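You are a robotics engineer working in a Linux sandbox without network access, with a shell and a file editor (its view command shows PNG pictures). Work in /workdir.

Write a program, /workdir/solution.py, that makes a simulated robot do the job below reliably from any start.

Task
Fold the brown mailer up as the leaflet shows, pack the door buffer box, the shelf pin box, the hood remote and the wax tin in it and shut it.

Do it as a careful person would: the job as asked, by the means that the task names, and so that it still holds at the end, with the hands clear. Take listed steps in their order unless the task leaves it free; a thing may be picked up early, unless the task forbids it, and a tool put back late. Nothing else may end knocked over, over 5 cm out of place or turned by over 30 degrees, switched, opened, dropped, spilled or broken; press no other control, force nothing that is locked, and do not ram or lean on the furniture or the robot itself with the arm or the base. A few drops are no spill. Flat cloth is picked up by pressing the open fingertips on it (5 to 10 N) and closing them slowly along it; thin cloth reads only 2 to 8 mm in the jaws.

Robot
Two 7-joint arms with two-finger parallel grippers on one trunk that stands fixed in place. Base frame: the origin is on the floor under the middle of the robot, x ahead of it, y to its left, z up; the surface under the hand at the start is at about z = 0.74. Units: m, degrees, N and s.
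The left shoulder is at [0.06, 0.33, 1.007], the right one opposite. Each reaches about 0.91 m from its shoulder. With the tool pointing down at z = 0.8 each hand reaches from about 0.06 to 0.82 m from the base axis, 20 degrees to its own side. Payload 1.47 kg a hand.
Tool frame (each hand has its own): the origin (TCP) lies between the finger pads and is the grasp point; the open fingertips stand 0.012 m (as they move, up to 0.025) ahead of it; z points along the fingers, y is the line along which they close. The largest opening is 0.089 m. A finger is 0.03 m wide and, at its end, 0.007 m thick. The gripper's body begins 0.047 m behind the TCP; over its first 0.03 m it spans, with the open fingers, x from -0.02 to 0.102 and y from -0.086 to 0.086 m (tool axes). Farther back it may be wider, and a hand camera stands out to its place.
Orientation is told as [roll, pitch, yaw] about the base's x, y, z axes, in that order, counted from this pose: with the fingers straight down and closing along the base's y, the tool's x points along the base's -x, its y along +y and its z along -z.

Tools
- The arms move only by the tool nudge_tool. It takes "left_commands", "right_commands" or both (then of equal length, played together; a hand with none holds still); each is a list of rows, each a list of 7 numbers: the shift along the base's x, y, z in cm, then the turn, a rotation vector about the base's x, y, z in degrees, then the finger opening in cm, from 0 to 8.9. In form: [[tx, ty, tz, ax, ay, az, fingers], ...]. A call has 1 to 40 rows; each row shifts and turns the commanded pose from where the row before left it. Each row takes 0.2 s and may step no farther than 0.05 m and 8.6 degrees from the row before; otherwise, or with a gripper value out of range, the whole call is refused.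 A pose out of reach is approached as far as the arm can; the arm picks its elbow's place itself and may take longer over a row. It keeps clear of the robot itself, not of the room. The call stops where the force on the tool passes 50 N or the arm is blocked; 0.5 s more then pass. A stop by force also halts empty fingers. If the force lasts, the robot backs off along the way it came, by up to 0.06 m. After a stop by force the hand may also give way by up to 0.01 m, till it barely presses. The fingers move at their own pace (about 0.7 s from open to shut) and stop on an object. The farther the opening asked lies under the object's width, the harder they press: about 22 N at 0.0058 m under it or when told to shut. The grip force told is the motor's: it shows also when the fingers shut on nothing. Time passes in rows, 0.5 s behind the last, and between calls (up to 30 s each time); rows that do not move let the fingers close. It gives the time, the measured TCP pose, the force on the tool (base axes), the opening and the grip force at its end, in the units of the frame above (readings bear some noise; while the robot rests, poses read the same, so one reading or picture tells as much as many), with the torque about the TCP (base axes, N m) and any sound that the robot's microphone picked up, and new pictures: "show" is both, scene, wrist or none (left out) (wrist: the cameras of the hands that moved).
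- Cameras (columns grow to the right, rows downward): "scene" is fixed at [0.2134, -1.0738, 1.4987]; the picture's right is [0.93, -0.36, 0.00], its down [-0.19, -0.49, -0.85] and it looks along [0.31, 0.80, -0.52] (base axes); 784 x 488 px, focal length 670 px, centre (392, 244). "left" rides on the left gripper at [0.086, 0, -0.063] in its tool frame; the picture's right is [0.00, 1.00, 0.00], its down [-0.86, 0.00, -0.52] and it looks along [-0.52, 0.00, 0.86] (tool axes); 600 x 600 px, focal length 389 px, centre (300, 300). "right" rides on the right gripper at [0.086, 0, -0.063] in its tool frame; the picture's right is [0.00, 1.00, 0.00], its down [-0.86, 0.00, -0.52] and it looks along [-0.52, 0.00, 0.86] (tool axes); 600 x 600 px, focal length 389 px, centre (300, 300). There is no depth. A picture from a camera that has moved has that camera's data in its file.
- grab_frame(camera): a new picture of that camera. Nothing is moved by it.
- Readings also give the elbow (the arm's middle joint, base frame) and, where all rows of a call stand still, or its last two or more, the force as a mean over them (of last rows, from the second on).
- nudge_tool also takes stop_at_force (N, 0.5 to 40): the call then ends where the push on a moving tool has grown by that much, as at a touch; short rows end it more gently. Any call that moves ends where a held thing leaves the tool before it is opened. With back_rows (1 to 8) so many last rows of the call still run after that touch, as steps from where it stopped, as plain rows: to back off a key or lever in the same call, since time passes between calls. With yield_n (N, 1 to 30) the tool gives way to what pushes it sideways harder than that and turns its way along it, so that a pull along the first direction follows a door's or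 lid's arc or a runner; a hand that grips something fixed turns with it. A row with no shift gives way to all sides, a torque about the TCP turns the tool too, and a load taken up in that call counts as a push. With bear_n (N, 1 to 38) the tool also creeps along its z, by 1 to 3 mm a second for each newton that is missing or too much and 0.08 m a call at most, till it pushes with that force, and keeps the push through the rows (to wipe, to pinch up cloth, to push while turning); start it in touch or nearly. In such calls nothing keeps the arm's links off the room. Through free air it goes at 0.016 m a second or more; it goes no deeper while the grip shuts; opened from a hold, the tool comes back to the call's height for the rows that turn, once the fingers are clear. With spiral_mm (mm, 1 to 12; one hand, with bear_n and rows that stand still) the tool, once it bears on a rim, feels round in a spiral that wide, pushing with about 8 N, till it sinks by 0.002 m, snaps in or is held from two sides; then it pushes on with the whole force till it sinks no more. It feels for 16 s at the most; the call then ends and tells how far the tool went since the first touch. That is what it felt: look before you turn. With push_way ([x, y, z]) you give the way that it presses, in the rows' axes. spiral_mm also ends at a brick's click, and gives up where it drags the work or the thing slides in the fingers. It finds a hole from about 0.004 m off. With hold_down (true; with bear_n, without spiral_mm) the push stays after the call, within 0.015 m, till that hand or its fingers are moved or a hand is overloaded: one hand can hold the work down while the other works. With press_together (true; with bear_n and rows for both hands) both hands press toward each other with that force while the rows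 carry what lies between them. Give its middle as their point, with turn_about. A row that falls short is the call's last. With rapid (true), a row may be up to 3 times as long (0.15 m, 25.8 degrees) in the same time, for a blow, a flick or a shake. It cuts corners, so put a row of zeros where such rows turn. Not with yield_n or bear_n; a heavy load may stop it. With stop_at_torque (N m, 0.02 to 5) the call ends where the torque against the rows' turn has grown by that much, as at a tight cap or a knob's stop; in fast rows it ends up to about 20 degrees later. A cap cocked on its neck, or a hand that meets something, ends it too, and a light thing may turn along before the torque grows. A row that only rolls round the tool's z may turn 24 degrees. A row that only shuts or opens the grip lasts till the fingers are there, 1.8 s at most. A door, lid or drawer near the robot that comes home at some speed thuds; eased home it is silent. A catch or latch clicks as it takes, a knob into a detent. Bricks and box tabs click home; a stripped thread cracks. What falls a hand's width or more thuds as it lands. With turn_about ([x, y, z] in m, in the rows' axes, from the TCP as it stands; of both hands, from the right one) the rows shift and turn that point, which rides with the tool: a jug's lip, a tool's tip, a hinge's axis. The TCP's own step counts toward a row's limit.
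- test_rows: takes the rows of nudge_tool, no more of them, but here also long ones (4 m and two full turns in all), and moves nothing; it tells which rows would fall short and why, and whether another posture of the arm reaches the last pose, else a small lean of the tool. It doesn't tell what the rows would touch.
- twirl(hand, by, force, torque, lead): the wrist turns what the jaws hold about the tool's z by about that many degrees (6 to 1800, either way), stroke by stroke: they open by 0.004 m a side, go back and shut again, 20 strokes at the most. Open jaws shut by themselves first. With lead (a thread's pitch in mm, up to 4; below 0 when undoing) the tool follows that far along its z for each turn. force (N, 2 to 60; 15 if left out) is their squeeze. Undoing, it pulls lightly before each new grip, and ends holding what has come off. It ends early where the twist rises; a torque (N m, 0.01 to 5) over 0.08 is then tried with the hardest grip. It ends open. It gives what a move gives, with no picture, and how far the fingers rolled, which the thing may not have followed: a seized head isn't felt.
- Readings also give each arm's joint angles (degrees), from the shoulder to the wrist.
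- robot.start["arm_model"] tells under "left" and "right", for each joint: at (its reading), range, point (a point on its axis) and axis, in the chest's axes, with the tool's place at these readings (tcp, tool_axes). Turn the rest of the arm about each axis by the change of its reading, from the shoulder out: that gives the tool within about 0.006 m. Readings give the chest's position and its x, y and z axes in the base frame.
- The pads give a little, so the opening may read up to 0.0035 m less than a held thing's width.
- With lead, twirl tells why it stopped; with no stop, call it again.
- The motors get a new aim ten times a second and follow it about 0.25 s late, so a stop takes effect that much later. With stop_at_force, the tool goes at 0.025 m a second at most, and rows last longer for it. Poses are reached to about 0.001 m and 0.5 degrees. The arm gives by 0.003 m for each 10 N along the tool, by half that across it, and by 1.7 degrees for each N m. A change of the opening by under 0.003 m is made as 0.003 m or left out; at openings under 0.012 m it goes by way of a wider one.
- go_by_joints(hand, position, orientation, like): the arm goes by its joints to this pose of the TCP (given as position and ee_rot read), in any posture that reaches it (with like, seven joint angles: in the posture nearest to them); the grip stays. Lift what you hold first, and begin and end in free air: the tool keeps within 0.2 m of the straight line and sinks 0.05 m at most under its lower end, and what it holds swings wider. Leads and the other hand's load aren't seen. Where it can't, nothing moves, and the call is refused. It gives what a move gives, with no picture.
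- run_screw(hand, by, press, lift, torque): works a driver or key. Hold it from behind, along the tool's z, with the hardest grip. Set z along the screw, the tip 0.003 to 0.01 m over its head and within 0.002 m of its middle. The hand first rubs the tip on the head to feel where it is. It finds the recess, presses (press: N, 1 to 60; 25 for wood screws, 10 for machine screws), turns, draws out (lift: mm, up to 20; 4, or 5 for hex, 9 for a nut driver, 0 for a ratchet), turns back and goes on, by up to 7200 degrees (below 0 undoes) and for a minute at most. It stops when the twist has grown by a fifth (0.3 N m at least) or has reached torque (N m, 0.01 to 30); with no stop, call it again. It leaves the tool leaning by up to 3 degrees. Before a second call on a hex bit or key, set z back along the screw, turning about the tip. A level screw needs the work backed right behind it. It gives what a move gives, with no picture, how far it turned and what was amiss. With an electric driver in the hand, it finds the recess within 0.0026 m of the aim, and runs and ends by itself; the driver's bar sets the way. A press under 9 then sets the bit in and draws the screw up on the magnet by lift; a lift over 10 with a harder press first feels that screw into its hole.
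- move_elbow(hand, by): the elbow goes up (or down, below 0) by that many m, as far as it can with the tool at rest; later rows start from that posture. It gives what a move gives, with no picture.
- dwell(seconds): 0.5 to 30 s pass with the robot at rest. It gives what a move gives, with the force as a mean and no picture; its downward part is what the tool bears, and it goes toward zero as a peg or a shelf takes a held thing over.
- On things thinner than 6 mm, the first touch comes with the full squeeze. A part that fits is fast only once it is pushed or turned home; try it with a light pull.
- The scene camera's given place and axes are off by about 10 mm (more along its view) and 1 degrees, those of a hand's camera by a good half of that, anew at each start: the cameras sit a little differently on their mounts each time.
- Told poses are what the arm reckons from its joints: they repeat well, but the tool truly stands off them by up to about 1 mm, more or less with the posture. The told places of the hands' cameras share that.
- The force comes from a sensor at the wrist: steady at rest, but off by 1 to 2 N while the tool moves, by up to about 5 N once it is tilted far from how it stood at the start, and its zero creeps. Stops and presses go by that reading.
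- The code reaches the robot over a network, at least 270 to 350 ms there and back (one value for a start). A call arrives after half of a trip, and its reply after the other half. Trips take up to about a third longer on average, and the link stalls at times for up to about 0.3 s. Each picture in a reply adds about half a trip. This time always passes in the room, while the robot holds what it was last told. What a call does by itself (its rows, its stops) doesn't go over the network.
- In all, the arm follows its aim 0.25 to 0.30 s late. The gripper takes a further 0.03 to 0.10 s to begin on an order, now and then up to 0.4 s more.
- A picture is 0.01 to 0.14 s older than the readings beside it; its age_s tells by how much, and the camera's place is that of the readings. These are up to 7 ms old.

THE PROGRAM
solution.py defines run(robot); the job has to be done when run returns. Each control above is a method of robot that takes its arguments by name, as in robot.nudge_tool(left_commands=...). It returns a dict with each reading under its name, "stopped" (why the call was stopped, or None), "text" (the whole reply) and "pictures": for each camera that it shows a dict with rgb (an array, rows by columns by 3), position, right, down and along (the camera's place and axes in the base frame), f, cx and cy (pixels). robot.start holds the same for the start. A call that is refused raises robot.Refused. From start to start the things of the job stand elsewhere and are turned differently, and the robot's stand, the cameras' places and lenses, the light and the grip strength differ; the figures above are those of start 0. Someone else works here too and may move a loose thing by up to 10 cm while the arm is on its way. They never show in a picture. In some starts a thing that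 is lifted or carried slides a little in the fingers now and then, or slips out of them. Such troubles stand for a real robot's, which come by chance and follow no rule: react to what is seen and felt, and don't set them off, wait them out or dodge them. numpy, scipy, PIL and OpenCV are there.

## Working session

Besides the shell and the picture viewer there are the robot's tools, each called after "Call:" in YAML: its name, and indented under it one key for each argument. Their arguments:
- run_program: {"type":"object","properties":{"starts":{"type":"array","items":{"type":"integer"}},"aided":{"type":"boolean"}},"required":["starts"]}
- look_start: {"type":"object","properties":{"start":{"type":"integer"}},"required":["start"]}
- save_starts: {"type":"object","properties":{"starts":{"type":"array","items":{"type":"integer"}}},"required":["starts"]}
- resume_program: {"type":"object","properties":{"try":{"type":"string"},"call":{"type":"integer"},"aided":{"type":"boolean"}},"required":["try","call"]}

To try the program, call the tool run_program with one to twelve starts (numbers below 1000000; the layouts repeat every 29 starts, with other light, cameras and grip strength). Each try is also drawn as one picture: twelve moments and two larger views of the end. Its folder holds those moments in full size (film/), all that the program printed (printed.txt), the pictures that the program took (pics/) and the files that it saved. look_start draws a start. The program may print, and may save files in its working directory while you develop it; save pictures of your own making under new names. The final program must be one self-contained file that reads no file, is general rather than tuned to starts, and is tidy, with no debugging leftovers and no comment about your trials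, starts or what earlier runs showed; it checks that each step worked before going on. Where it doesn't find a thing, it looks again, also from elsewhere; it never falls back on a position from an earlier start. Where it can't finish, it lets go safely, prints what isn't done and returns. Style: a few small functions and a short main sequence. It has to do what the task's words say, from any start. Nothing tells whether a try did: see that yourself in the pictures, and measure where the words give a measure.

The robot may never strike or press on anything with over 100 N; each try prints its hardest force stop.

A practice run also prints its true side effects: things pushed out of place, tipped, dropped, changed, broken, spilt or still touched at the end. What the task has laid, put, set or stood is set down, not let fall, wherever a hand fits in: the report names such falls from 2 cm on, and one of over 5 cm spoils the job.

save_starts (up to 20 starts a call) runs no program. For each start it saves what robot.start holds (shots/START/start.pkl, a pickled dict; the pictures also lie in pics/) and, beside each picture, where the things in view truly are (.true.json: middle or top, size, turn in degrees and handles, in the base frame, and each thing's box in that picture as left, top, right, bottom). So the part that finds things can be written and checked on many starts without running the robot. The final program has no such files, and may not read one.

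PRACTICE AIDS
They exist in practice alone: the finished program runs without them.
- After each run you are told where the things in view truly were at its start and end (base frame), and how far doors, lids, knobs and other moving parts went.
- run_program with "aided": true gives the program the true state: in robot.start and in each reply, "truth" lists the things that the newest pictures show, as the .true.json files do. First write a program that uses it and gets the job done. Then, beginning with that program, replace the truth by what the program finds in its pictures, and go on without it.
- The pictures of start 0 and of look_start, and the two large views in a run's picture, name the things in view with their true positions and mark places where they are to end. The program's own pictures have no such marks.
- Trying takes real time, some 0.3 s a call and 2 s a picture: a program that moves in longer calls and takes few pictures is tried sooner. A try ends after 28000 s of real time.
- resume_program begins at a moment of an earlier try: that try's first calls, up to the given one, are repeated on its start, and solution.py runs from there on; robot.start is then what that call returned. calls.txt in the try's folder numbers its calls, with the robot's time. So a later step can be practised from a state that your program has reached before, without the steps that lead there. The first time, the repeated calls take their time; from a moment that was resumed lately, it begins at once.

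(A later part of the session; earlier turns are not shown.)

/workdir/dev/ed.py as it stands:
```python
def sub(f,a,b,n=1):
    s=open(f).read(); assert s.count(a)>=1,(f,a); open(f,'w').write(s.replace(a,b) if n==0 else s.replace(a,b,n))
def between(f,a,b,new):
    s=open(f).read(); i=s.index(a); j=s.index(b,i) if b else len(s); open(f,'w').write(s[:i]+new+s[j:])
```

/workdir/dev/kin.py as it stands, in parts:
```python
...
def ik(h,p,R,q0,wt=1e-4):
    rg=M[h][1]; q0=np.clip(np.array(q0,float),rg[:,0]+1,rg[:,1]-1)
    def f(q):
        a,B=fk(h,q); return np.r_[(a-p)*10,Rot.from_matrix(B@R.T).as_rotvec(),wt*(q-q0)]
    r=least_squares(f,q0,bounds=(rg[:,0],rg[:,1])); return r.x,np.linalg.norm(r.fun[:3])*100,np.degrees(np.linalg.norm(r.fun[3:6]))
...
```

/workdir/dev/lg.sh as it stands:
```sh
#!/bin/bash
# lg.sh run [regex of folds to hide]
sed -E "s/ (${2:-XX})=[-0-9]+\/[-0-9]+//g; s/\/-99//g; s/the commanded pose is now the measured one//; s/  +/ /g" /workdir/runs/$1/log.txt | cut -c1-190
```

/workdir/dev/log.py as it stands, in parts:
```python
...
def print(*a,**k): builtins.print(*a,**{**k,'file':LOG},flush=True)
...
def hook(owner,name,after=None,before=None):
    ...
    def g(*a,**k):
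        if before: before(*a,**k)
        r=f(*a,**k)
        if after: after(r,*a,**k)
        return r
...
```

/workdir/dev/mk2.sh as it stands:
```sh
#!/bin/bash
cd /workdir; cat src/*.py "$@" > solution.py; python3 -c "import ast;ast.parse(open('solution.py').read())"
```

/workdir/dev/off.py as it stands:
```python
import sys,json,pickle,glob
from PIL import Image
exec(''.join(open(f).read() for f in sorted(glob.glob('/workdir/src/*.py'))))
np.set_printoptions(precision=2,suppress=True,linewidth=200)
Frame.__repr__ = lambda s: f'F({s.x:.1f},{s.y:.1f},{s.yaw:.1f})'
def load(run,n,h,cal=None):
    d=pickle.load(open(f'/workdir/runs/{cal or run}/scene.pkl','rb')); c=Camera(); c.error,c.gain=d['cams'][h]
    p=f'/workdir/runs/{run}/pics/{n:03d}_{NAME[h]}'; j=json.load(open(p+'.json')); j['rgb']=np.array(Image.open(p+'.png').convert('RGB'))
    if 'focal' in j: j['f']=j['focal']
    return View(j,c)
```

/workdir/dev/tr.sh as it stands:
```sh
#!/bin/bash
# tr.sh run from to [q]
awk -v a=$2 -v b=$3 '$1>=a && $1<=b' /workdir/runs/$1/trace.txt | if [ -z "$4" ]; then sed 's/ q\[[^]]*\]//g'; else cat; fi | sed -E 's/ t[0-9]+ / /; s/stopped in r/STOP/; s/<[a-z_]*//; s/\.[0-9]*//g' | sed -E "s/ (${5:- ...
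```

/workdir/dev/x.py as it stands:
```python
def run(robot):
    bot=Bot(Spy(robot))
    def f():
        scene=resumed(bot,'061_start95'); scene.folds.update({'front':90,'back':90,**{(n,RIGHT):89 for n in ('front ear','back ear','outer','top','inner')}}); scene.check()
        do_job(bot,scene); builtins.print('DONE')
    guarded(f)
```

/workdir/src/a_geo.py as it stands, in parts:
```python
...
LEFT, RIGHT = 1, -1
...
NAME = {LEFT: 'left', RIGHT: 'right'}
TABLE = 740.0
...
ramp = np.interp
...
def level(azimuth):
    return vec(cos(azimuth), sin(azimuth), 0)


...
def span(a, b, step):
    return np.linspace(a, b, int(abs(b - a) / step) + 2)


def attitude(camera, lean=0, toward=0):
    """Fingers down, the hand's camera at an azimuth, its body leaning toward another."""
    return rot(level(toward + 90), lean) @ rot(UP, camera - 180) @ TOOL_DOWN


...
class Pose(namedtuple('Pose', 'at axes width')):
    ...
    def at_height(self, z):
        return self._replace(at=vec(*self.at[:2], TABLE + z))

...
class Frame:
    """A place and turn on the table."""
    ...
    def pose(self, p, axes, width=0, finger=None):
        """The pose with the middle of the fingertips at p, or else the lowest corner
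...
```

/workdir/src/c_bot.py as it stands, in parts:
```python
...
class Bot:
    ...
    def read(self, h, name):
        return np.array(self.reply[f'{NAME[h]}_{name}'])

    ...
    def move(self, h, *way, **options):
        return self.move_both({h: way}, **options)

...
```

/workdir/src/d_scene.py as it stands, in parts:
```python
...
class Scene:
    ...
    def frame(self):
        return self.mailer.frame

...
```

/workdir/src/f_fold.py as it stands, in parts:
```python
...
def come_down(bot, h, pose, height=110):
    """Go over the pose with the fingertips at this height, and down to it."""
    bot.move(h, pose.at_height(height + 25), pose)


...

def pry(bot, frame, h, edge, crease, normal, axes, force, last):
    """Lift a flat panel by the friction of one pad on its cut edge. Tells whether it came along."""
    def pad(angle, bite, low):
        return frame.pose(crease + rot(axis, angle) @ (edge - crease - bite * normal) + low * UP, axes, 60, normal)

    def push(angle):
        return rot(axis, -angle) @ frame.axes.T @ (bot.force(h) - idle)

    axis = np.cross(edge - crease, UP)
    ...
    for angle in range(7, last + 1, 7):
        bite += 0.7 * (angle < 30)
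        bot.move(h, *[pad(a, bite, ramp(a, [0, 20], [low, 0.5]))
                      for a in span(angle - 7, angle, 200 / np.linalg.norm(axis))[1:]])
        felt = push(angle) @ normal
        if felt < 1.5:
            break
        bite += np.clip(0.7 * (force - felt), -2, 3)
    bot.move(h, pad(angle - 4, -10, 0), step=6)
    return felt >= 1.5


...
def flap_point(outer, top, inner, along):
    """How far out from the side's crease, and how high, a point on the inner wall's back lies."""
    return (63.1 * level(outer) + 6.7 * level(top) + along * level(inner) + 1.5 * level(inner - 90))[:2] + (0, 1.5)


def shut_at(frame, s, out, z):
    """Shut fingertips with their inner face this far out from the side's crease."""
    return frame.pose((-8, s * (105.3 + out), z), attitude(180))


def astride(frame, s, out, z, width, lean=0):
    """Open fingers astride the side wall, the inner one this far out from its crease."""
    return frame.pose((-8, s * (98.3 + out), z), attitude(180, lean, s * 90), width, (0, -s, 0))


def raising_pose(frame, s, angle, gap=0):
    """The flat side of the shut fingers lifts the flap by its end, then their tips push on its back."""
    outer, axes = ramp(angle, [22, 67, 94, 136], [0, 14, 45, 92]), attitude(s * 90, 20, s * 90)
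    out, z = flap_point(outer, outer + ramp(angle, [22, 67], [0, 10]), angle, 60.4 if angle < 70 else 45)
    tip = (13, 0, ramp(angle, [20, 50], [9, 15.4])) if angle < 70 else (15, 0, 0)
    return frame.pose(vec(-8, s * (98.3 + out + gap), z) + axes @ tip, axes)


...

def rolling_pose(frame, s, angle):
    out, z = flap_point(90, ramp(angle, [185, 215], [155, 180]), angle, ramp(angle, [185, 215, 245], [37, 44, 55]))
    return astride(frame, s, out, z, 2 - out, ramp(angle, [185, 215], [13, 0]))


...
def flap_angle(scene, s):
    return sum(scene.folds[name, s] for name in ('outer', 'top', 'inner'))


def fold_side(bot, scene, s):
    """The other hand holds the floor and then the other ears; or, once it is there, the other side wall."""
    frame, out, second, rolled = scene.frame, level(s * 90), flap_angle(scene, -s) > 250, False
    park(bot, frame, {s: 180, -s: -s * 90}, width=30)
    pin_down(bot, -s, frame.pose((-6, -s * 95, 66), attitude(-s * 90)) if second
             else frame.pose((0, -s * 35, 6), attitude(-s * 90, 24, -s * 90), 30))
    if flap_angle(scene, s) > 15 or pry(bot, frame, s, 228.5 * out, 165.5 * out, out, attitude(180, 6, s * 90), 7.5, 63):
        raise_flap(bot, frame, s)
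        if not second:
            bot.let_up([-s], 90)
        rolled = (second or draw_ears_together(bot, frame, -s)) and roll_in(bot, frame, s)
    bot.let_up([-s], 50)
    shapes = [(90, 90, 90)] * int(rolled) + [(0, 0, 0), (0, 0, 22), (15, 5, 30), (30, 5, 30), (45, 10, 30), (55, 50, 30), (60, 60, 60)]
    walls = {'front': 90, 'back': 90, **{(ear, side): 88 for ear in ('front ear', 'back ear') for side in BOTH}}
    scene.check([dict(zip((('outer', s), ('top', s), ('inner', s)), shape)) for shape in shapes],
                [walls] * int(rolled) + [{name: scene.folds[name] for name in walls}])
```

```bash
cd /workdir; cat dev/kin.py | head -70; cat dev/clear.py | head -60
```

```text
import numpy as np, pickle
from scipy.spatial.transform import Rotation as Rot
from scipy.optimize import least_squares
np.set_printoptions(precision=3, suppress=True, linewidth=200)
S=pickle.load(open('/workdir/shots/0/start.pkl','rb')); AM=S['arm_model']; CH=np.array([0,0,1.007])
def model(h):
    m=AM[h]
    return tuple(np.array(m[k]) for k in ('at','range','point','axis','tcp'))+(np.array(m['tool_axes']).T,)
def fk(h,q,pts=False):
    at,rg,P,A,tcp,T=M[h]; R=np.eye(3); t=np.zeros(3); out=[]
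    for i in range(7):
        out.append(R@P[i]+t+CH)
        Q=Rot.from_rotvec(A[i]/np.linalg.norm(A[i])*np.radians(q[i]-at[i])).as_matrix()
        t=t+R@(P[i]-Q@P[i]); R=R@Q
    return (R@tcp+t+CH,R@T,np.array(out)) if pts else (R@tcp+t+CH,R@T)
def ik(h,p,R,q0,wt=1e-4):
    rg=M[h][1]; q0=np.clip(np.array(q0,float),rg[:,0]+1,rg[:,1]-1)
    def f(q):
        a,B=fk(h,q); return np.r_[(a-p)*10,Rot.from_matrix(B@R.T).as_rotvec(),wt*(q-q0)]
    r=least_squares(f,q0,bounds=(rg[:,0],rg[:,1])); return r.x,np.linalg.norm(r.fun[:3])*100,np.degrees(np.linalg.norm(r.fun[3:6]))
M={h:model(h) for h in ('left','right')}
import numpy as np, cv2
from scipy.spatial import cKDTree
from lib import *
def mir(P,s): return [(u,s*v) for u,v in P]
PAN={'base':(None,(0,0),(1,0),[(-59,-98.3),(59,-98.3),(59,98.3),(-59,98.3)]),
 'fw':('base',(-59,0),(-1,0),[(-59,-95),(-121,-95),(-121,95),(-59,95)]),
 'bw':('base',(59,0),(1,0),[(59,-95),(122,-95),(122,95),(59,95)]),
 'l':('bw',(122,0),(1,0),[(122,-87),(237,-87),(237,87),(122,87)]),
 'tf':('l',(237,0),(1,0),[(237,-82.5),(275,-82.5),(289,-77),(295,-62),(295,62),(289,77),(275,82.5),(237,82.5)])}
for n,s in (('l',1),('r',-1)):
    E=[(61,95),(119,95),(117,125),(104,149.5),(61,149.5)]
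    PAN[n+'fe']=('fw',(0,s*95),(0,s),mir([(-u,v) for u,v in E],s)); PAN[n+'be']=('bw',(0,s*95),(0,s),mir(E,s))
    PAN[n+'wi']=('l',(0,s*86.5),(0,s),mir([(124,86.5),(128,106),(139,124),(156,137),(175,141.5),(213,141.5),(231,86.5)],s))
    PAN[n+'ow']=('base',(0,s*98.3),(0,s),mir([(-60,98.3),(60,98.3),(60,161.4),(-60,161.4)],s))
    PAN[n+'wt']=(n+'ow',(0,s*161.4),(0,s),mir([(-57,161.4),(57,161.4),(57,168.1),(-57,168.1)],s))
    PAN[n+'iw']=(n+'wt',(0,s*168.1),(0,s),mir([(-56.5,168.1),(56.5,168.1),(53.5,229),(-53.5,229)],s))
def fill(poly,d=2.5):
    P=np.array(poly,'f4'); lo,hi=P.min(0),P.max(0)
    g=[(u,v) for u in np.arange(lo[0],hi[0],d) for v in np.arange(lo[1],hi[1],d) if cv2.pointPolygonTest(P,(float(u),float(v)),False)>=0]
    for a,b in zip(P,np.roll(P,1,0)): g+=list(np.linspace(a,b,int(np.linalg.norm(a-b)/1.5)+2))
    return np.c_[np.array(g),np.full(len(g),1.5)]
PTS={k:fill(v[3]) for k,v in PAN.items()}
def place(ang):
    T={}
    for k,(par,h,o,_) in PAN.items():
        R,t=T[par] if par else (np.eye(3),np.zeros(3)); h=np.array([*h,1.5]); Q=rot(np.cross([*o,0],[0,0,1]),ang.get(k,0))
        T[k]=(R@Q,t+R@(h-Q@h))
    return T
def panels(ang): return {k:PTS[k]@R.T+t for k,(R,t) in place(ang).items()}
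def loft(secs,d=4):
    out=[]
    for (z0,*a),(z1,*b) in zip(secs,secs[1:]):
        for t in np.linspace(0,1,int(abs(z1-z0)/d)+2):
            x0,x1,y0,y1=np.array(a)*(1-t)+np.array(b)*t; z=z0+(z1-z0)*t
            xs=np.linspace(x0,x1,int(abs(x1-x0)/d)+2); ys=np.linspace(y0,y1,int(abs(y1-y0)/d)+2)
            out+=[(x,y,z) for x in xs for y in ys if t in(0,1) or x in(x0,x1) or y in(y0,y1)]
    return np.array(out)
def tube(a,b,r,d=5):
    a,b=np.array(a,float),np.array(b,float); n=(b-a)/np.linalg.norm(b-a); u=np.cross(n,[.3,1,.1]); u/=np.linalg.norm(u); v=np.cross(n,u)
    return np.array([p+r*(u*np.cos(t)+v*np.sin(t)) for p in np.linspace(a,b,int(np.linalg.norm(b-a)/d)+2) for t in np.arange(0,6.28,d/r)])
cam=loft([(-14,-15,15,-16,16),(14,-15,15,-16,16)])@rot('y',-31).T+[89,0,-68]
FIX={'body':np.r_[loft([(-47,-20,20,-46,46),(-77,-24,24,-50,50),(-125,-36,36,-45,45)],6),tube((0,0,-125),(0,0,-270),39,8)],'block':loft([(-85,-59,-35,-16,16),(-127,-59,-35,-16,16)],6),'cam':np.r_[cam,tube((35,0,-122),(85,0,-78),6)]}
from functools import lru_cache
@lru_cache(None)
def hand(w):
    z=tiplen(w); h=w/2; H=dict(FIX)
    for n,s in (('+',1),('-',-1)):
        H['tip'+n]=loft([(z,-15,15,h,h+7),(z-25,-15,15,h,h+18)],2.5)*[1,s,1]
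        H['fin'+n]=np.r_[loft([(z-25,-15,15,h,h+18),(z-61,-15,15,h+5,h+34),(z-68,-15,15,h+5,h+33)]),tube((0,h+27,z-61),(0,35,-91),8)]*[1,s,1]
    return H
Z=Frame(0,0,0,0)
def hpts(pose): return {k:P@pose[1].T+pose[0] for k,P in hand(round(pose[2])).items()}
def clear(pose,ang,lim=8,skip=()):
    H=hpts(pose); out={}
    for k,P in panels(ang).items():
        if k in skip: continue
        T=cKDTree(P)
        for n,Q in H.items():
            d=T.query(Q,distance_upper_bound=lim+2)[0].min()-1.5
            if d<lim: out[n+'/'+k]=round(d)
```

```bash
cd /workdir; grep -c "left the tool" runs/05[6-9]*/log.txt runs/06*/log.txt | grep -v ":0"; cat > /tmp/t.py <<'E'
import sys; sys.path.insert(0,'/workdir/dev')
exec(open('/workdir/dev/off.py').read())
import kin
for h,q0s in ((RIGHT,([17,14,-1,137,0,29,-163],)),(LEFT,([114,-42,-108,134,-58,48,-134],[15,-2,-11,136,0,46,-176]))):
  for q0 in q0s:
    for x,y in ((480,50),(480,-60),(541,-100)):
        o=[]
        q=q0
        for lean in (0,20,40):
            p=Frame(x,y,0).pose((-8,h*232,8),attitude(180,lean,h*90))
            q,e,a=kin.ik(NAME[h],p.at/1000,p.axes,q,1e-3); o.append(f'{q.round().astype(int)} {e:.1f}')
        print(NAME[h][0],x,y,*o)
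E
python3 /tmp/t.py | sed 's/  */ /g'
```

```text
runs/056_start29/log.txt:1
runs/056_start62/log.txt:1
runs/060_start29/log.txt:1
runs/061_start162/log.txt:22
runs/061_start62/log.txt:2
r 480 50 [ 19 14 0 136 0 30 -160] 0.0 [ -41 23 51 140 4 23 -175] 0.5 [ -69 51 66 140 -16 23 -175] 0.1
r 480 -60 [ 8 11 -3 141 1 28 -175] 0.0 [ -70 30 63 140 -16 30 -175] 0.6 [ -88 62 70 134 -32 41 -175] 0.1
r 541 -100 [ -9 20 9 128 -6 33 -175] 0.1 [ -64 39 57 125 -21 38 -175] 0.3 [ -82 70 70 118 -35 51 -175] 0.1
l 480 50 [ 112 -41 -107 136 -58 48 -133] 0.0 [ 98 -55 -105 137 -53 43 -148] 0.0 [ 90 -72 -107 134 -45 46 -165] 0.0
l 480 -60 [ 131 -43 -110 130 -57 49 -120] 0.1 [ 115 -54 -107 136 -57 38 -132] 0.1 [ 104 -72 -109 136 -53 35 -148] 0.0
l 541 -100 [ 145 -50 -115 115 -57 56 -120] 0.1 [ 129 -60 -110 121 -56 43 -130] 0.0 [ 117 -76 -109 123 -53 37 -145] 0.0
l 480 50 [ 13 11 -7 140 2 28 -175] 0.1 [ -68 29 63 140 -14 29 -175] 0.6 [ -86 61 70 135 -30 39 -175] 0.1
l 480 -60 [ 25 15 -4 135 2 30 -161] 0.1 [ -37 22 49 140 6 23 -175] 0.5 [ -67 50 66 140 -15 22 -175] 0.1
l 541 -100 [ 27 25 -4 119 3 36 -159] 0.1 [ -15 27 32 125 10 27 -175] 0.2 [ -51 52 60 127 -9 24 -175] 0.1
```

```bash
cd /workdir; grep -h "left the tool" runs/056_start29/log.txt runs/056_start62/log.txt runs/060_start29/log.txt runs/061_start62/log.txt | cut -c1-80; python3 - <<'E'
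exec(open('dev/ed.py').read())
between('src/f_fold.py','def raising_pose','def rolling_pose','''def raising_pose(frame, s, angle, width, gap=0):
    """The outer finger's pad, or else the shut fingers, push on the flap's end and then on its back."""
    outer = ramp(angle, [60, 67, 94, 136], [0, 14, 45, 92])
    out, z = flap_point(outer, outer + 10, angle, 60.4 if angle < 90 else 44)
    return astride(frame, s, out + gap - (width or -7), z - 16.4 * (angle < 90), width)


def raise_flap(bot, frame, s, angle):
    """Pry a side flap up, unless it is up, and push it over. Tells whether it came along."""
    out, start, width = level(s * 90), np.clip(angle, 60, 85), 0 if angle > 45 else 26
    if not width:
        come_down(bot, s, raising_pose(frame, s, start, 0, 20))
    elif not pry(bot, frame, s, 228.5 * out, 165.5 * out, out, attitude(180, 6, s * 90), 7.5, 63, stay=True):
        return False
    bot.move(s, *[raising_pose(frame, s, a, width) for a in span(start, 136, 4)], step=8)
    bot.move(s, astride(frame, s, 20, 122, width), astride(frame, s, 105, 122, width), shut_at(frame, s, 90, 79), step=20)
    return True


''')
sub('src/f_fold.py','''    if flap_angle(scene, s) > 15 or pry(bot, frame, s, 228.5 * out, 165.5 * out, out, attitude(180, 6, s * 90), 7.5, 63):
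        raise_flap(bot, frame, s)
''','''    if raise_flap(bot, frame, s, flap_angle(scene, s)):
''')
sub('src/f_fold.py','frame, out, second, rolled = scene.frame, level(s * 90), flap','frame, second, rolled = scene.frame, flap')
sub('src/f_fold.py','axes, force, last):','axes, force, last, stay=False):')
sub('src/f_fold.py','''    bot.move(h, pad(angle - 4, -10, 0), step=6)
''','''    if felt < 1.5 or not stay:
        bot.move(h, pad(angle - 4, -10, 0), step=6)
''')
E
dev/mk2.sh dev/log.py dev/x.py
```

```text
  >233 stopped in row 7 (right hand): the held thing left the tool; the commande
  >308 stopped in row 6 (right hand): the held thing left the tool; the commande
  >38 stopped in row 11 (right hand): the held thing left the tool; the commande
  >318 stopped in row 3 (right hand): the held thing left the tool; the commande
  >381 stopped in row 4 (right hand): the held thing left the tool; the commande
```

Call:
resume_program:
  try: "061_start95"
  call: 230
  aided: true

```text
start 95: the program ran to its end; ended at 588 s after 26 calls; force stops 0; side effects: wb box right roll is still touched; wb box left inner is still touched; picture: runs/063_start95/film.png
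truly, at the start (base frame, m): brown mailer middle [0.51, 0.035, 0.741], turned -99.0 degrees; door buffer box middle [0.775, -0.165, 0.748], turned 95.0 degrees; brown mailer inside top [0.514, 0.034, 0.743], turned -99.0 degrees; shelf pin box middle [0.487, 0.358, 0.749], turned -75.0 degrees; hood remote middle [0.636, -0.237, 0.748], turned 44.0 degrees; wax tin middle [0.701, 0.195, 0.749], turned -161.0 degrees; brown mailer right inner wall middle [0.479, -0.162, 0.741], turned to 0.0 degrees (shut 90.0, open 0.0); brown mailer right wall top middle [0.485, -0.128, 0.741], turned to 0.0 degrees (shut 90.0, open 0.0); brown mailer right outer wall middle [0.49, -0.093, 0.741], turned to -0.0 degrees (shut 90.0, open 0.0); brown mailer right front ear middle [0.403, -0.071, 0.741], turned to -0.0 degrees (shut 90.0, open 0.0); brown mailer left front ear middle [0.441, 0.169, 0.741], turned to -0.0 degrees (shut 90.0, open 0.0); brown mailer left wall top middle [0.536, 0.198, 0.741], turned to 0.0 degrees (shut 90.0, open 0.0); brown mailer left inner wall middle [0.541, 0.232, 0.741], turned to 0.0 degrees (shut 90.0, open 0.0); brown mailer left outer wall middle [0.53, 0.163, 0.741], turned to -0.0 degrees (shut 90.0, open 0.0); brown mailer right back ear middle [0.58, -0.098, 0.741], turned to 0.0 degrees (shut 90.0, open 0.0); brown mailer front wall middle [0.421, 0.049, 0.741], turned to 0.0 degrees (shut 90.0, open 0.0)
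truly, at the end (base frame, m): brown mailer middle [0.487, 0.032, 0.741], turned -91.0 degrees; door buffer box middle [0.577, -0.306, 0.748], turned 94.0 degrees; brown mailer inside top [0.491, 0.032, 0.743], turned -91.0 degrees; shelf pin box middle [0.488, 0.422, 0.749], turned -75.0 degrees; hood remote middle [0.636, -0.237, 0.748], turned 44.0 degrees; wax tin middle [0.7, 0.232, 0.749], turned -161.0 degrees; brown mailer right wall top middle [0.485, -0.063, 0.804], turned to 92.1 degrees (shut 90.0, open 0.0); brown mailer left inner wall middle [0.49, 0.215, 0.77], turned to 48.8 degrees (shut 90.0, open 0.0); brown mailer right inner wall middle [0.485, -0.06, 0.773], turned to 87.8 degrees (shut 90.0, open 0.0); brown mailer right outer wall middle [0.485, -0.066, 0.773], turned to 90.4 degrees (shut 90.0, open 0.0); brown mailer right front ear middle [0.451, -0.063, 0.773], turned to 90.0 degrees (shut 90.0, open 0.0); brown mailer right back ear middle [0.519, -0.064, 0.773], turned to 90.0 degrees (shut 90.0, open 0.0); brown mailer left wall top middle [0.49, 0.196, 0.742], turned to 11.1 degrees (shut 90.0, open 0.0); brown mailer right lid wing middle [0.547, -0.08, 0.863], turned to 1.3 degrees (shut 90.0, open 0.0); brown mailer left outer wall middle [0.489, 0.162, 0.741], turned to -0.0 degrees (shut 90.0, open 0.0); brown mailer left back ear middle [0.524, 0.133, 0.773], turned to 74.9 degrees (shut 90.0, open 0.0)
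truly, parts that move: brown mailer right inner wall turns from 90 (shut) to 0 (open) degrees: 0 at the start, 0 to 87.8 on the way, 87.8 at the end; brown mailer right wall top turns from 90 (shut) to 0 (open) degrees: 0 at the start, 0 to 92.1 on the way, 92.1 at the end; brown mailer right outer wall turns from 90 (shut) to 0 (open) degrees: -0 at the start, -0 to 90.4 on the way, 90.4 at the end; brown mailer right front ear turns from 90 (shut) to 0 (open) degrees: -0 at the start, -0 to 90 on the way, 90 at the end; brown mailer left front ear turns from 90 (shut) to 0 (open) degrees: -0 at the start, -0 to 76.5 on the way, 76.5 at the end; brown mailer left wall top turns from 90 (shut) to 0 (open) degrees: 0 at the start, -0.1 to 14.9 on the way, 11.1 at the end; brown mailer left inner wall turns from 90 (shut) to 0 (open) degrees: 0 at the start, 0 to 48.8 on the way, 48.8 at the end; brown mailer left outer wall turns from 90 (shut) to 0 (open) degrees: -0 at the start, -0 to 0.4 on the way, -0 at the end
FAILED
```

```bash
cd /workdir; tail -2 runs/063_start95/log.txt | cut -c1-300
```

```text
== 6 fold_side 1 t=543
FAILED TypeError("<lambda>() got an unexpected keyword argument 'stay'") ['guarded:1565', 'f:1665', 'do_job:1660', 'fold_side:1285', 'raise_flap:1224']
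```

```bash
cd /workdir; sed -i 's/if before: before(\*a,\*\*k)/if before: before(*a)/; s/if after: after(r,\*a,\*\*k)/if after: after(r,*a)/' dev/log.py; dev/mk2.sh dev/log.py dev/x.py
```

```text
(no output)
```

Call:
resume_program:
  try: "061_start95"
  call: 230
  aided: true

```text
start 95: the program ran to its end; ended at 807 s after 117 calls; force stops 0; side effects: none; picture: runs/064_start95/film.png
truly, at the start (base frame, m): brown mailer middle [0.51, 0.035, 0.741], turned -99.0 degrees; door buffer box middle [0.775, -0.165, 0.748], turned 95.0 degrees; brown mailer inside top [0.514, 0.034, 0.743], turned -99.0 degrees; shelf pin box middle [0.487, 0.358, 0.749], turned -75.0 degrees; hood remote middle [0.636, -0.237, 0.748], turned 44.0 degrees; wax tin middle [0.701, 0.195, 0.749], turned -161.0 degrees; brown mailer right inner wall middle [0.479, -0.162, 0.741], turned to 0.0 degrees (shut 90.0, open 0.0); brown mailer right wall top middle [0.485, -0.128, 0.741], turned to 0.0 degrees (shut 90.0, open 0.0); brown mailer right outer wall middle [0.49, -0.093, 0.741], turned to -0.0 degrees (shut 90.0, open 0.0); brown mailer right front ear middle [0.403, -0.071, 0.741], turned to -0.0 degrees (shut 90.0, open 0.0); brown mailer left front ear middle [0.441, 0.169, 0.741], turned to -0.0 degrees (shut 90.0, open 0.0); brown mailer left wall top middle [0.536, 0.198, 0.741], turned to 0.0 degrees (shut 90.0, open 0.0); brown mailer left inner wall middle [0.541, 0.232, 0.741], turned to 0.0 degrees (shut 90.0, open 0.0); brown mailer left outer wall middle [0.53, 0.163, 0.741], turned to -0.0 degrees (shut 90.0, open 0.0); brown mailer right back ear middle [0.58, -0.098, 0.741], turned to 0.0 degrees (shut 90.0, open 0.0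); brown mailer front wall middle [0.421, 0.049, 0.741], turned to 0.0 degrees (shut 90.0, open 0.0)
truly, at the end (base frame, m): brown mailer middle [0.484, 0.03, 0.741], turned -89.0 degrees; door buffer box middle [0.577, -0.306, 0.748], turned 94.0 degrees; brown mailer inside top [0.488, 0.03, 0.743], turned -89.0 degrees; shelf pin box middle [0.488, 0.422, 0.749], turned -75.0 degrees; hood remote middle [0.636, -0.237, 0.748], turned 44.0 degrees; wax tin middle [0.7, 0.232, 0.749], turned -161.0 degrees; brown mailer right lid wing middle [0.541, -0.079, 0.863], turned to 1.3 degrees (shut 90.0, open 0.0); brown mailer left lid wing middle [0.538, 0.141, 0.863], turned to 0.0 degrees (shut 90.0, open 0.0); brown mailer left inner wall middle [0.481, 0.226, 0.757], turned to 26.2 degrees (shut 90.0, open 0.0); brown mailer right wall top middle [0.485, -0.065, 0.804], turned to 91.6 degrees (shut 90.0, open 0.0); brown mailer tuck flap middle [0.536, 0.031, 0.947], turned to -0.0 degrees (shut 90.0, open 0.0); brown mailer left wall top middle [0.481, 0.195, 0.742], turned to 1.3 degrees (shut 90.0, open 0.0); brown mailer left back ear middle [0.517, 0.137, 0.771], turned to 64.1 degrees (shut 90.0, open 0.0); brown mailer right outer wall middle [0.485, -0.068, 0.773], turned to 89.6 degrees (shut 90.0, open 0.0); brown mailer right inner wall middle [0.485, -0.061, 0.773], turned to 87.7 degrees (shut 90.0, open 0.0); brown mailer right back ear middle [0.517, -0.064, 0.771], turned to 89.5 degrees (shut 90.0, open 0.0)
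truly, parts that move: brown mailer right inner wall turns from 90 (shut) to 0 (open) degrees: 0 at the start, 0 to 87.8 on the way, 87.7 at the end; brown mailer right wall top turns from 90 (shut) to 0 (open) degrees: 0 at the start, 0 to 92.2 on the way, 91.6 at the end; brown mailer right outer wall turns from 90 (shut) to 0 (open) degrees: -0 at the start, -0 to 90.4 on the way, 89.6 at the end; brown mailer right front ear turns from 90 (shut) to 0 (open) degrees: -0 at the start, -0 to 90 on the way, 89.5 at the end; brown mailer left front ear turns from 90 (shut) to 0 (open) degrees: -0 at the start, -0 to 88.8 on the way, 77.6 at the end; brown mailer left wall top turns from 90 (shut) to 0 (open) degrees: 0 at the start, -0.1 to 14.9 on the way, 1.3 at the end; brown mailer left inner wall turns from 90 (shut) to 0 (open) degrees: 0 at the start, 0 to 48.6 on the way, 26.2 at the end; brown mailer left outer wall turns from 90 (shut) to 0 (open) degrees: -0 at the start, -0 to 1.8 on the way, 0.6 at the end
FAILED
```

```bash
cd /workdir; dev/lg.sh 064_start95 'f|b|feR|beR|oR|toR|iR|feL|beL' | head -20; dev/tr.sh 064_start95 25 30 "" 'f|b|feR|beR|oR|toR|iR|l' | sed 's/|r.*T/T/' | cut -c1-150;  dev/tr.sh 064_start95 52 72 "" 'f|b|feR|beR|oR|toR|iR|l' | sed 's/|r.*T/T/' | cut -c1-150
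```

```text
#3 F(486.0,35.0,-1.0) 0.00 err[0. 0. 0.]
#6 F(486.2,35.2,-1.1) 0.96 err[ 0.2 0.2 -0.1]
== 6 fold_side 1 t=543
 roll_in False
#47 F(483.0,31.1,0.7) 0.97 err[ 0. 0.1 -0.3] iL=26/26
== 47 fold_side 1 t=645
 pry failed 64
#70 F(482.9,30.4,0.7) 0.95 err[-0.1 -0.6 -0.3] iL=28/26
== 70 fold_side 1 t=701
 pry failed 87
#93 F(483.4,30.2,0.7) 0.98 err[ 0.4 0.2 -0.3] iL=30/26
== 93 fold_side 1 t=752
 pry failed 111
#117 F(483.5,29.9,0.8) 0.96 err[-0.5 -0.1 -0.2] iL=30/26
FAILED Failed('rolling the left wall in did not work') ['guarded:1565', 'f:1665', 'do_job:1660']
25 pry |L [1 172 53] F[-1 6 5] w61 T[-0 -3] 0 iL=39 toL=13 beL=75
26 pry |L [1 165 56] F[-2 6 7] w61 T[-0 -3] 0 iL=49 toL=10 beL=75
27 raise_flap |L [-6 51 103] F[-0 -0 0] w26 T[-1 -4] 1 feL=76 beL=75
28 raise_flap |L [-6 195 78] F[-0 -0 0] w0 T[-1 -4] 1 iL=26
29 roll_in |L [-6 90 65] F[-0 -0 0] w0 T[-1 -4] 1 feL=76 beL=75
30 roll_in |L [-11 89 54] F[-0 -0 0] w0 T[-1 -4] 1 feL=76 beL=75
52 bear |R [-5 -93 65] F[1 1 25] w0 T[1 0] 0 iL=26
53 come_down |L [-0 205 29] F[0 -0 0] w60 T[1 0] -0 iL=26 beL=64
54 touch |L [-0 205 11] F[-0 -0 0] w60 T[1 0] -0 iL=26 beL=64
55 touch STOP |L [-0 205 2] F[-0 -0 0] w60 T[1 0] -0 iL=26 beL=64
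56 pry |L [0 205 2] F[-2 0 4] w60 T[1 0] -0 iL=26 beL=64
57 pry |L [1 197 2] F[0 1 3] w60 T[1 0] -0 iL=26 beL=64
58 pry |L [1 192 2] F[-0 1 3] w60 T[1 0] -0 iL=26 beL=64
59 pry |L [1 190 2] F[-0 6 4] w61 T[1 0] -0 iL=26 beL=64
60 pry |L [1 186 2] F[-0 3 3] w61 T[1 0] -0 iL=32 beL=64
61 pry |L [1 181 2] F[0 2 3] w60 T[1 0] -0 iL=33 toL=3 beL=64
62 pry |L [1 177 2] F[-0 3 4] w61 T[1 0] -0 iL=40 toL=5 beL=64
63 pry |L [-0 168 6] F[0 1 1] w60 T[1 0] -0 iL=45 toL=7 beL=64
64 pry |L [-0 209 6] F[-0 -0 0] w60 T[1 0] 0 iL=26 beL=64
65 let_up |R [-6 -94 65] F[-0 -0 4] w0 T[-0 -0] -0 iL=26 beL=64
66 let_up |R [-5 -94 114] F[0 0 -0] w0 T[-0 -0] -0 iL=26 beL=64
67 travel |L [14 256 236] F[-0 -0 0] w89 |R [10 -256 235] F[0 0 0] w89 T[-0 -0] 0 iL=26 beL=64
68 jump |L [14 255 238] F[-0 0 0] w89 T[-0 -0] 0 iL=26 beL=64
71 travel |L [-15 254 107] F[-0 -0 0] w30 |R [-15 -255 103] F[0 -0 0] w30 T[0 0] -0 iL=26 feL=78 beL=64
72 come_down |R [-6 -94 79] F[0 0 0] w0 T[0 0] 0 iL=26
```

```bash
cd /workdir; python3 - <<'E'
exec(open('dev/ed.py').read())
between('src/f_fold.py','def raising_pose','def rolling_pose','''def raising_pose(frame, s, angle, shut, gap=0):
    """The outer finger's pad, or the shut fingers, wedge the flap up by its end and then push on its back."""
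    outer = ramp(angle, [22, 67, 94, 136], [0, 14, 45, 92])
    out, z = flap_point(outer, outer + ramp(angle, [22, 67], [0, 10]), angle, 60.4) - 16.4 * level(max(angle, 77))[:2]
    out += gap + 7 * shut - ramp(angle, [20, 28, 70, 100], [5, 8, 8, 0])
    return frame.pose((-5, s * (98.3 + out), z), attitude(180, 13, s * 90),
                      0 if shut else ramp(angle, [40, 80], [60, 26]), (0, s, 0))


def raise_flap(bot, frame, s, angle):
    """Pry a side flap off the table, unless it is off, and push it over. Tells whether it came along."""
    out, up = level(s * 90), angle > 45
    if angle < 15 and not pry(bot, frame, s, 228.5 * out, 165.5 * out, out, attitude(180, 6, s * 90), 7.5, 63):
        return False
    start = min(angle, 85) if up else 20
    first = raising_pose(frame, s, start, up, 28 if up else 17)
    bot.move(s, first.at_height(bot.aim[s].at[2] - TABLE), first)
    bot.move(s, *[raising_pose(frame, s, a, up) for a in span(start, 136, 4)], step=8)
    bot.move(s, *[astride(frame, s, out, 122, bot.aim[s].width) for out in (20, 105)], shut_at(frame, s, 90, 79), step=20)
    return True


''')
sub('src/f_fold.py','axes, force, last, stay=False):','axes, force, last):')
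sub('src/f_fold.py','''    if felt < 1.5 or not stay:
        bot.move(h, pad(angle - 4, -10, 0), step=6)
''','''    bot.move(h, pad(angle - 4, -10, 0), step=6)
''')
E
dev/mk2.sh dev/log.py dev/x.py
```

```text
(no output)
```

Call:
resume_program:
  try: "061_start95"
  call: 230
  aided: true

```text
start 95: the program ran to its end; ended at 1180 s after 250 calls; force stops 0; side effects: none; picture: runs/065_start95/film.png
truly, at the start (base frame, m): brown mailer middle [0.51, 0.035, 0.741], turned -99.0 degrees; door buffer box middle [0.775, -0.165, 0.748], turned 95.0 degrees; brown mailer inside top [0.514, 0.034, 0.743], turned -99.0 degrees; shelf pin box middle [0.487, 0.358, 0.749], turned -75.0 degrees; hood remote middle [0.636, -0.237, 0.748], turned 44.0 degrees; wax tin middle [0.701, 0.195, 0.749], turned -161.0 degrees; brown mailer right inner wall middle [0.479, -0.162, 0.741], turned to 0.0 degrees (shut 90.0, open 0.0); brown mailer right wall top middle [0.485, -0.128, 0.741], turned to 0.0 degrees (shut 90.0, open 0.0); brown mailer right outer wall middle [0.49, -0.093, 0.741], turned to -0.0 degrees (shut 90.0, open 0.0); brown mailer right front ear middle [0.403, -0.071, 0.741], turned to -0.0 degrees (shut 90.0, open 0.0); brown mailer left front ear middle [0.441, 0.169, 0.741], turned to -0.0 degrees (shut 90.0, open 0.0); brown mailer left wall top middle [0.536, 0.198, 0.741], turned to 0.0 degrees (shut 90.0, open 0.0); brown mailer left inner wall middle [0.541, 0.232, 0.741], turned to 0.0 degrees (shut 90.0, open 0.0); brown mailer left outer wall middle [0.53, 0.163, 0.741], turned to -0.0 degrees (shut 90.0, open 0.0); brown mailer right back ear middle [0.58, -0.098, 0.741], turned to 0.0 degrees (shut 90.0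, open 0.0); brown mailer front wall middle [0.421, 0.049, 0.741], turned to 0.0 degrees (shut 90.0, open 0.0)
truly, at the end (base frame, m): brown mailer middle [0.489, 0.036, 0.741], turned -89.0 degrees; brown mailer left wall top middle [0.488, 0.131, 0.804], turned to 92.9 degrees (shut 90.0, open 0.0); brown mailer right wall top middle [0.49, -0.059, 0.804], turned to 91.5 degrees (shut 90.0, open 0.0); brown mailer left lid wing middle [0.485, 0.123, 0.791], turned to 88.8 degrees (shut 90.0, open 0.0); brown mailer right lid wing middle [0.487, -0.052, 0.791], turned to 88.8 degrees (shut 90.0, open 0.0); brown mailer left outer wall middle [0.488, 0.135, 0.773], turned to 89.6 degrees (shut 90.0, open 0.0); brown mailer right outer wall middle [0.49, -0.063, 0.773], turned to 89.6 degrees (shut 90.0, open 0.0); brown mailer lid middle [0.49, 0.036, 0.814], turned to 79.3 degrees (shut 90.0, open 0.0); brown mailer tuck flap middle [0.433, 0.035, 0.796], turned to 98.3 degrees (shut 90.0, open 0.0); brown mailer back wall middle [0.548, 0.037, 0.773], turned to 91.0 degrees (shut 90.0, open 0.0); brown mailer front wall middle [0.43, 0.035, 0.773], turned to 89.1 degrees (shut 90.0, open 0.0)
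truly, parts that move: brown mailer right inner wall turns from 90 (shut) to 0 (open) degrees: 0 at the start, 0 to 87.9 on the way, 87.9 at the end; brown mailer right wall top turns from 90 (shut) to 0 (open) degrees: 0 at the start, 0 to 92.5 on the way, 91.5 at the end; brown mailer right outer wall turns from 90 (shut) to 0 (open) degrees: -0 at the start, -0 to 90.4 on the way, 89.6 at the end; brown mailer right front ear turns from 90 (shut) to 0 (open) degrees: -0 at the start, -0 to 90 on the way, 89.5 at the end; brown mailer left front ear turns from 90 (shut) to 0 (open) degrees: -0 at the start, -0 to 90.1 on the way, 89.5 at the end; brown mailer left wall top turns from 90 (shut) to 0 (open) degrees: 0 at the start, -0.6 to 98.7 on the way, 92.9 at the end; brown mailer left inner wall turns from 90 (shut) to 0 (open) degrees: 0 at the start, 0 to 109.2 on the way, 86.5 at the end; brown mailer left outer wall turns from 90 (shut) to 0 (open) degrees: -0 at the start, -0 to 90.4 on the way, 89.6 at the end
FAILED
```

```bash
cd /workdir; dev/lg.sh 065_start95 'f|b|feR|beR|oR|toR|iR|feL|beL|oL|toL|iL'; n=$(grep "shut_lid" runs/065_start95/log.txt | head -1 | cut -d' ' -f2); dev/tr.sh 065_start95 $n $((n+24)) "" 'f|b|feR|beR|oR|toR|iR|feL|beL|oL|toL|iL' | sed 's/|r.*T/T/'
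```

```text
#3 F(486.0,35.0,-1.0) 0.00 err[0. 0. 0.]
#6 F(486.2,35.2,-1.1) 0.96 err[ 0.2 0.2 -0.1]
== 6 fold_side 1 t=543
 >40 heard: click, click
 roll_in True
#49 F(486.1,33.1,-1.2) 0.99 err[0.1 0.1 0. ]
== 49 carry_in hood remote t=647
#72 F(487.3,32.3,-0.4) 0.99 err[ 0.3 -0.7 0.2]
 in box hood remote 3 [-6.5 70. ] (array([-4.8, 71.6, 11. ]), -90.0, 0)
== 72 carry_in door buffer box t=701
#95 F(487.5,31.7,-0.5) 0.98 err[ 0.5 -1.3 -0.2]
 in box door buffer box 3 [ -5.5 -68. ] (array([ -5. , -66.7, 11. ]), 0.0, 0)
== 95 carry_in shelf pin box t=760
 lowered 6.8
#118 F(487.9,32.3,-0.3) 0.99 err[-0.1 -0.7 0.3]
 in box shelf pin box 3 [33. 5.2] (array([34.1, 3.9, 12. ]), 90.0, 0)
== 118 carry_in wax tin t=818
#138 F(488.1,31.9,-0.4) 0.99 err[ 0.1 -1.1 0.2]
 in box wax tin 3 [-23. 1.8] (array([-23.1, 3. , 12. ]), -71.0, 0)
== 138 fold_wing -1 t=870
#154 F(487.8,30.4,-1.2) 0.99 err[-0.2 -0.6 -0.1] wiR=81/86
== 154 fold_wing 1 t=921
#170 F(486.8,32.2,-0.2) 0.98 err[-0.2 -0.8 0. ] wiL=81/86 wiR=78/86
== 170 crease_tuck t=973
#186 F(487.2,32.8,0.1) 0.98 err[ 0.2 -1.2 0.1] t=55/50 wiL=77/86 wiR=79/86
== 186 shut_lid t=1019
#204 F(486.9,32.7,0.4) 0.99 err[-0.1 -1.3 0.1] l=80/79 t=88/98 wiL=76/89 wiR=77/89
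#207 F(485.7,34.0,0.2) 0.00 err[-1.3 -0. -0.1] l=79/79 t=88/98 wiL=90/89 wiR=90/89
== 207 shut_lid t=1073
#225 F(487.2,33.4,0.5) 1.00 err[-0.8 -1.6 0.2] l=80/79 t=90/98 wiL=88/89 wiR=89/89
#228 F(486.1,34.3,0.0) 0.00 err[-1.9 -0.7 -0.3] l=79/79 t=90/98 wiL=90/89 wiR=90/89
== 228 shut_lid t=1126
#247 F(488.6,34.5,0.9) 0.99 err[-0.4 -1.5 0.4] l=80/79 t=88/98 wiL=87/89 wiR=87/89
#250 F(487.5,35.3,0.6) 0.00 err[-1.5 -0.7 0. ] l=79/79 t=88/98 wiL=90/89 wiR=90/89
FAILED Failed('shutting the lid did not work') ['guarded:1567', 'f:1667', 'do_job:1662']
187 travel |L [-14 254 118] F[-0 -0 0] w89 |R [-14 -254 117] F[0 0 0] w89 T[-0 1] -0 wiL=86 wiR=86
188 hold_rim |R [-27 -105 81] F[0 -0 0] w36 T[-0 1] -0 wiR=86 t=50
189 touch |R [-28 -105 72] F[0 0 0] w36 T[-0 1] -0 wiR=86 t=50
190 touch STOP |R [-27 -105 64] F[0 -0 0] w36 T[-0 1] -0 wiR=86 t=50
191 hold_rim |R [-27 -104 64] F[-1 -1 4] w37 T[-0 1] -0 wiR=86 t=50
192 bear |R [-27 -104 63] F[-0 -0 28] w38 T[-0 1] -0 wiR=86 t=50
193 shut_lid |L [47 43 229] F[-0 -0 0] w31 T[-0 1] -0 t=50 wiR=86 wiL=86
194 shut_lid |L [41 44 166] F[-1 1 5] w43 T[0 1] -0 t=107 wiR=86 l=7 wiL=86
195 shut_lid |L [-28 44 85] F[-3 0 4] w46 T[0 1] -0 wiR=88 t=111 l=64 wiL=88
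196 shut_lid |L [-37 45 94] F[0 1 4] w68 T[-0 1] -0 wiR=88 t=104 l=62 wiL=88
197 shut_lid |L [-40 44 73] F[2 2 9] w70 T[-0 1] -0 wiR=89 t=98 l=80 wiL=89
198 shut_lid |L [-39 44 71] F[4 1 13] w71 T[-0 1] -0 wiR=89 t=98 l=80 wiL=89
199 shut_lid |L [-46 45 131] F[-0 0 0] w68 T[-0 1] -0 wiR=89 l=79 t=98 wiL=89
200 let_up STOP |R [-27 -104 64] F[0 -0 2] w35 T[-0 1] -0 wiR=89 l=79 t=98 wiL=89
201 let_up |R [-28 -103 112] F[0 0 -0] w36 T[-0 1] -0 wiR=89 l=79 t=98 wiL=89
202 travel |L [11 254 238] F[-0 -0 0] w88 |R [12 -253 235] F[0 0 0] w88 T[-0 1] 0 wiR=89 wiL=89
205 travel |R [49 1 158] F[0 0 0] w88 T[0 1] -0 l=79 t=98 wiL=89 wiR=89
207 travel |R [-16 -253 235] F[0 -0 0] w88 T[1 0] 0 wiR=89 wiL=89 l=79 t=98
208 travel |L [-15 254 117] F[-0 -0 0] w88 |R [-15 -254 116] F[0 0 0] w88 T[1 0] 0 wiR=89 wiL=89 l=79 t=98
209 hold_rim |R [-28 -105 81] F[0 0 0] w36 T[1 0] 0 wiR=89 l=79 t=98 wiL=89
210 touch |R [-29 -105 72] F[0 -0 0] w36 T[1 0] 0 wiR=89 l=79 t=98 wiL=89
```

View /workdir/runs/065_start95/film.png

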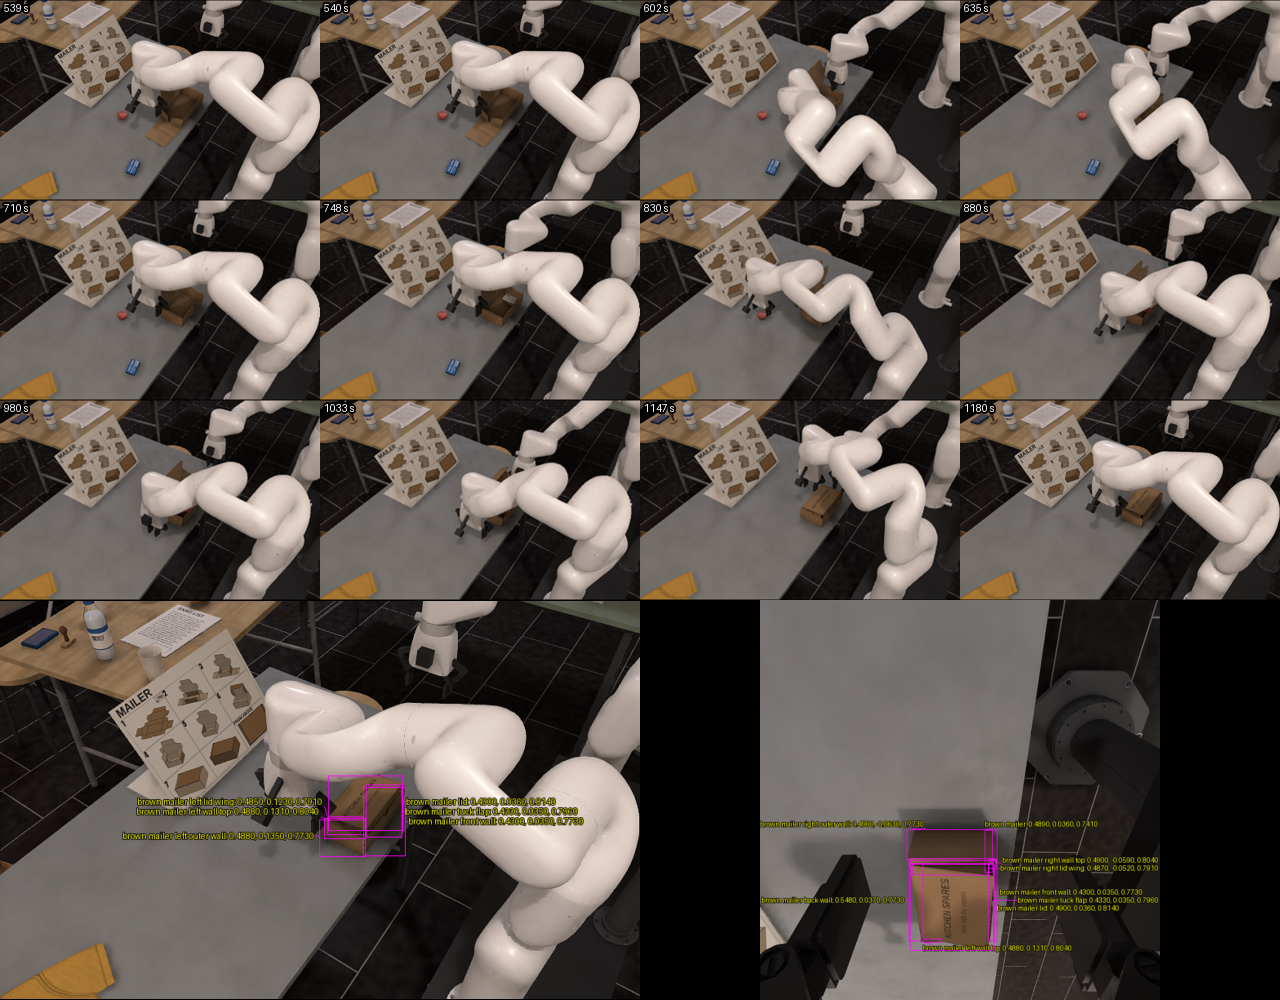

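```bash
cd /workdir; dev/tr.sh 065_start95 58 66 "" 'f|b|feR|beR|oR|toR|iR|feL|beL|oL|toL|iL|l'; dev/tr.sh 065_start95 101 113 "" 'f|b|feR|beR|oR|toR|iR|feL|beL|oL|toL|iL'; dev/tr.sh 065_start95 127 131 "" 'f|b|feR|beR|oR|toR|iR|feL|beL|oL|toL|iL'; grep -n "^106 \|^107 " runs/065_start95/calls.txt; ls runs/065_start95/pics/*.png | sed 's/.*\///' | tr '\n' ' ' | cut -c1-700
```

```text
58 travel |R [-10 -280 33] F[0 0 -0] w36 T[-0 -0] -0
59 set_in |R [-4 25 80] F[0 0 -0] w36 T[-0 -0] 0
60 lower STOP |R [-4 25 8] F[-0 0 0] w36 T[-0 -0] 0
61 grip |R [-4 25 8] F[-0 0 -0] w41 T[-0 -0] 0
62 carry_in |R [-5 25 38] F[0 0 0] w41 T[-0 -0] 0
63 push_home |R [-5 -9 36] F[0 0 -0] w0 T[-0 -0] 0
64 push_home |R [-5 -9 8] F[0 0 0] w0 T[-0 -0] -0
65 push_home |R [-6 32 8] F[0 0 0] w0 T[-0 0] 0
66 find_packed |R [-20 33 166] F[0 0 -0] w0 T[-0 0] 0
101 pick |L [-4 390 13] F[-0 0 0] w86 T[-0 1] 0
102 grip |L [-4 390 5] F[-0 0 0] w61 T[-0 1] 0
103 set_in |L [-5 389 36] F[-0 -0 0] w61 T[-0 1] 0
104 travel |L [-9 280 37] F[-0 -0 -0] w61 T[-0 1] 0
105 set_in |L [2 3 84] F[-0 -0 0] w61 T[-0 1] 0
106 lower STOP |L [3 4 15] F[-0 -0 0] w61 T[-0 1] 0
107 grip |L [2 3 16] F[-0 -0 0] w66 T[-0 1] 0
108 carry_in |L [1 3 47] F[-0 -0 0] w66 T[-0 1] 0
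109 push_home |L [-37 3 36] F[0 -0 0] w20 T[-0 1] 0
110 push_home |L [-37 4 8] F[-0 -0 0] w20 T[-0 1] 0
111 push_home |L [-7 3 8] F[-0 -0 0] w20 T[0 1] -0
112 find_packed |L [-22 3 165] F[-0 0 0] w20 T[0 1] 0
113 travel |L [-37 5 151] F[-0 -0 0] w89 T[0 1] 0
127 travel |L [-9 278 37] F[-0 -0 -0] w48 T[0 0] -0
128 set_in |L [-20 1 84] F[-0 -0 0] w48 T[0 0] -0
129 lower STOP |L [-20 2 8] F[-0 -0 0] w48 T[0 0] -0
130 grip |L [-20 2 9] F[-0 -0 0] w53 T[0 0] -0
131 carry_in |L [-21 2 40] F[-0 0 0] w53 T[0 0] -0
106:106 216.1 s nudge_tool
107:107 217.2 s nudge_tool
275_right.png 276_scene.png 277_left.png 278_right.png 280_left.png 281_right.png 326_left.png 327_right.png 329_right.png 331_right.png 347_right.png 350_left.png 351_right.png 354_right.png 356_right.png 372_right.png 375_left.png 376_right.png 378_left.png 380_left.png 396_left.png 399_left.png 400_right.png 402_left.png 404_left.png 417_left.png 420_left.png 421_right.png 437_left.png 438_right.png 454_left.png 455_right.png 471_left.png 472_right.png 490_left.png 491_right.png 493_right.png 512_left.png 513_right.png 515_right.png 535_left.png 536_right.png 538_right.png 
```

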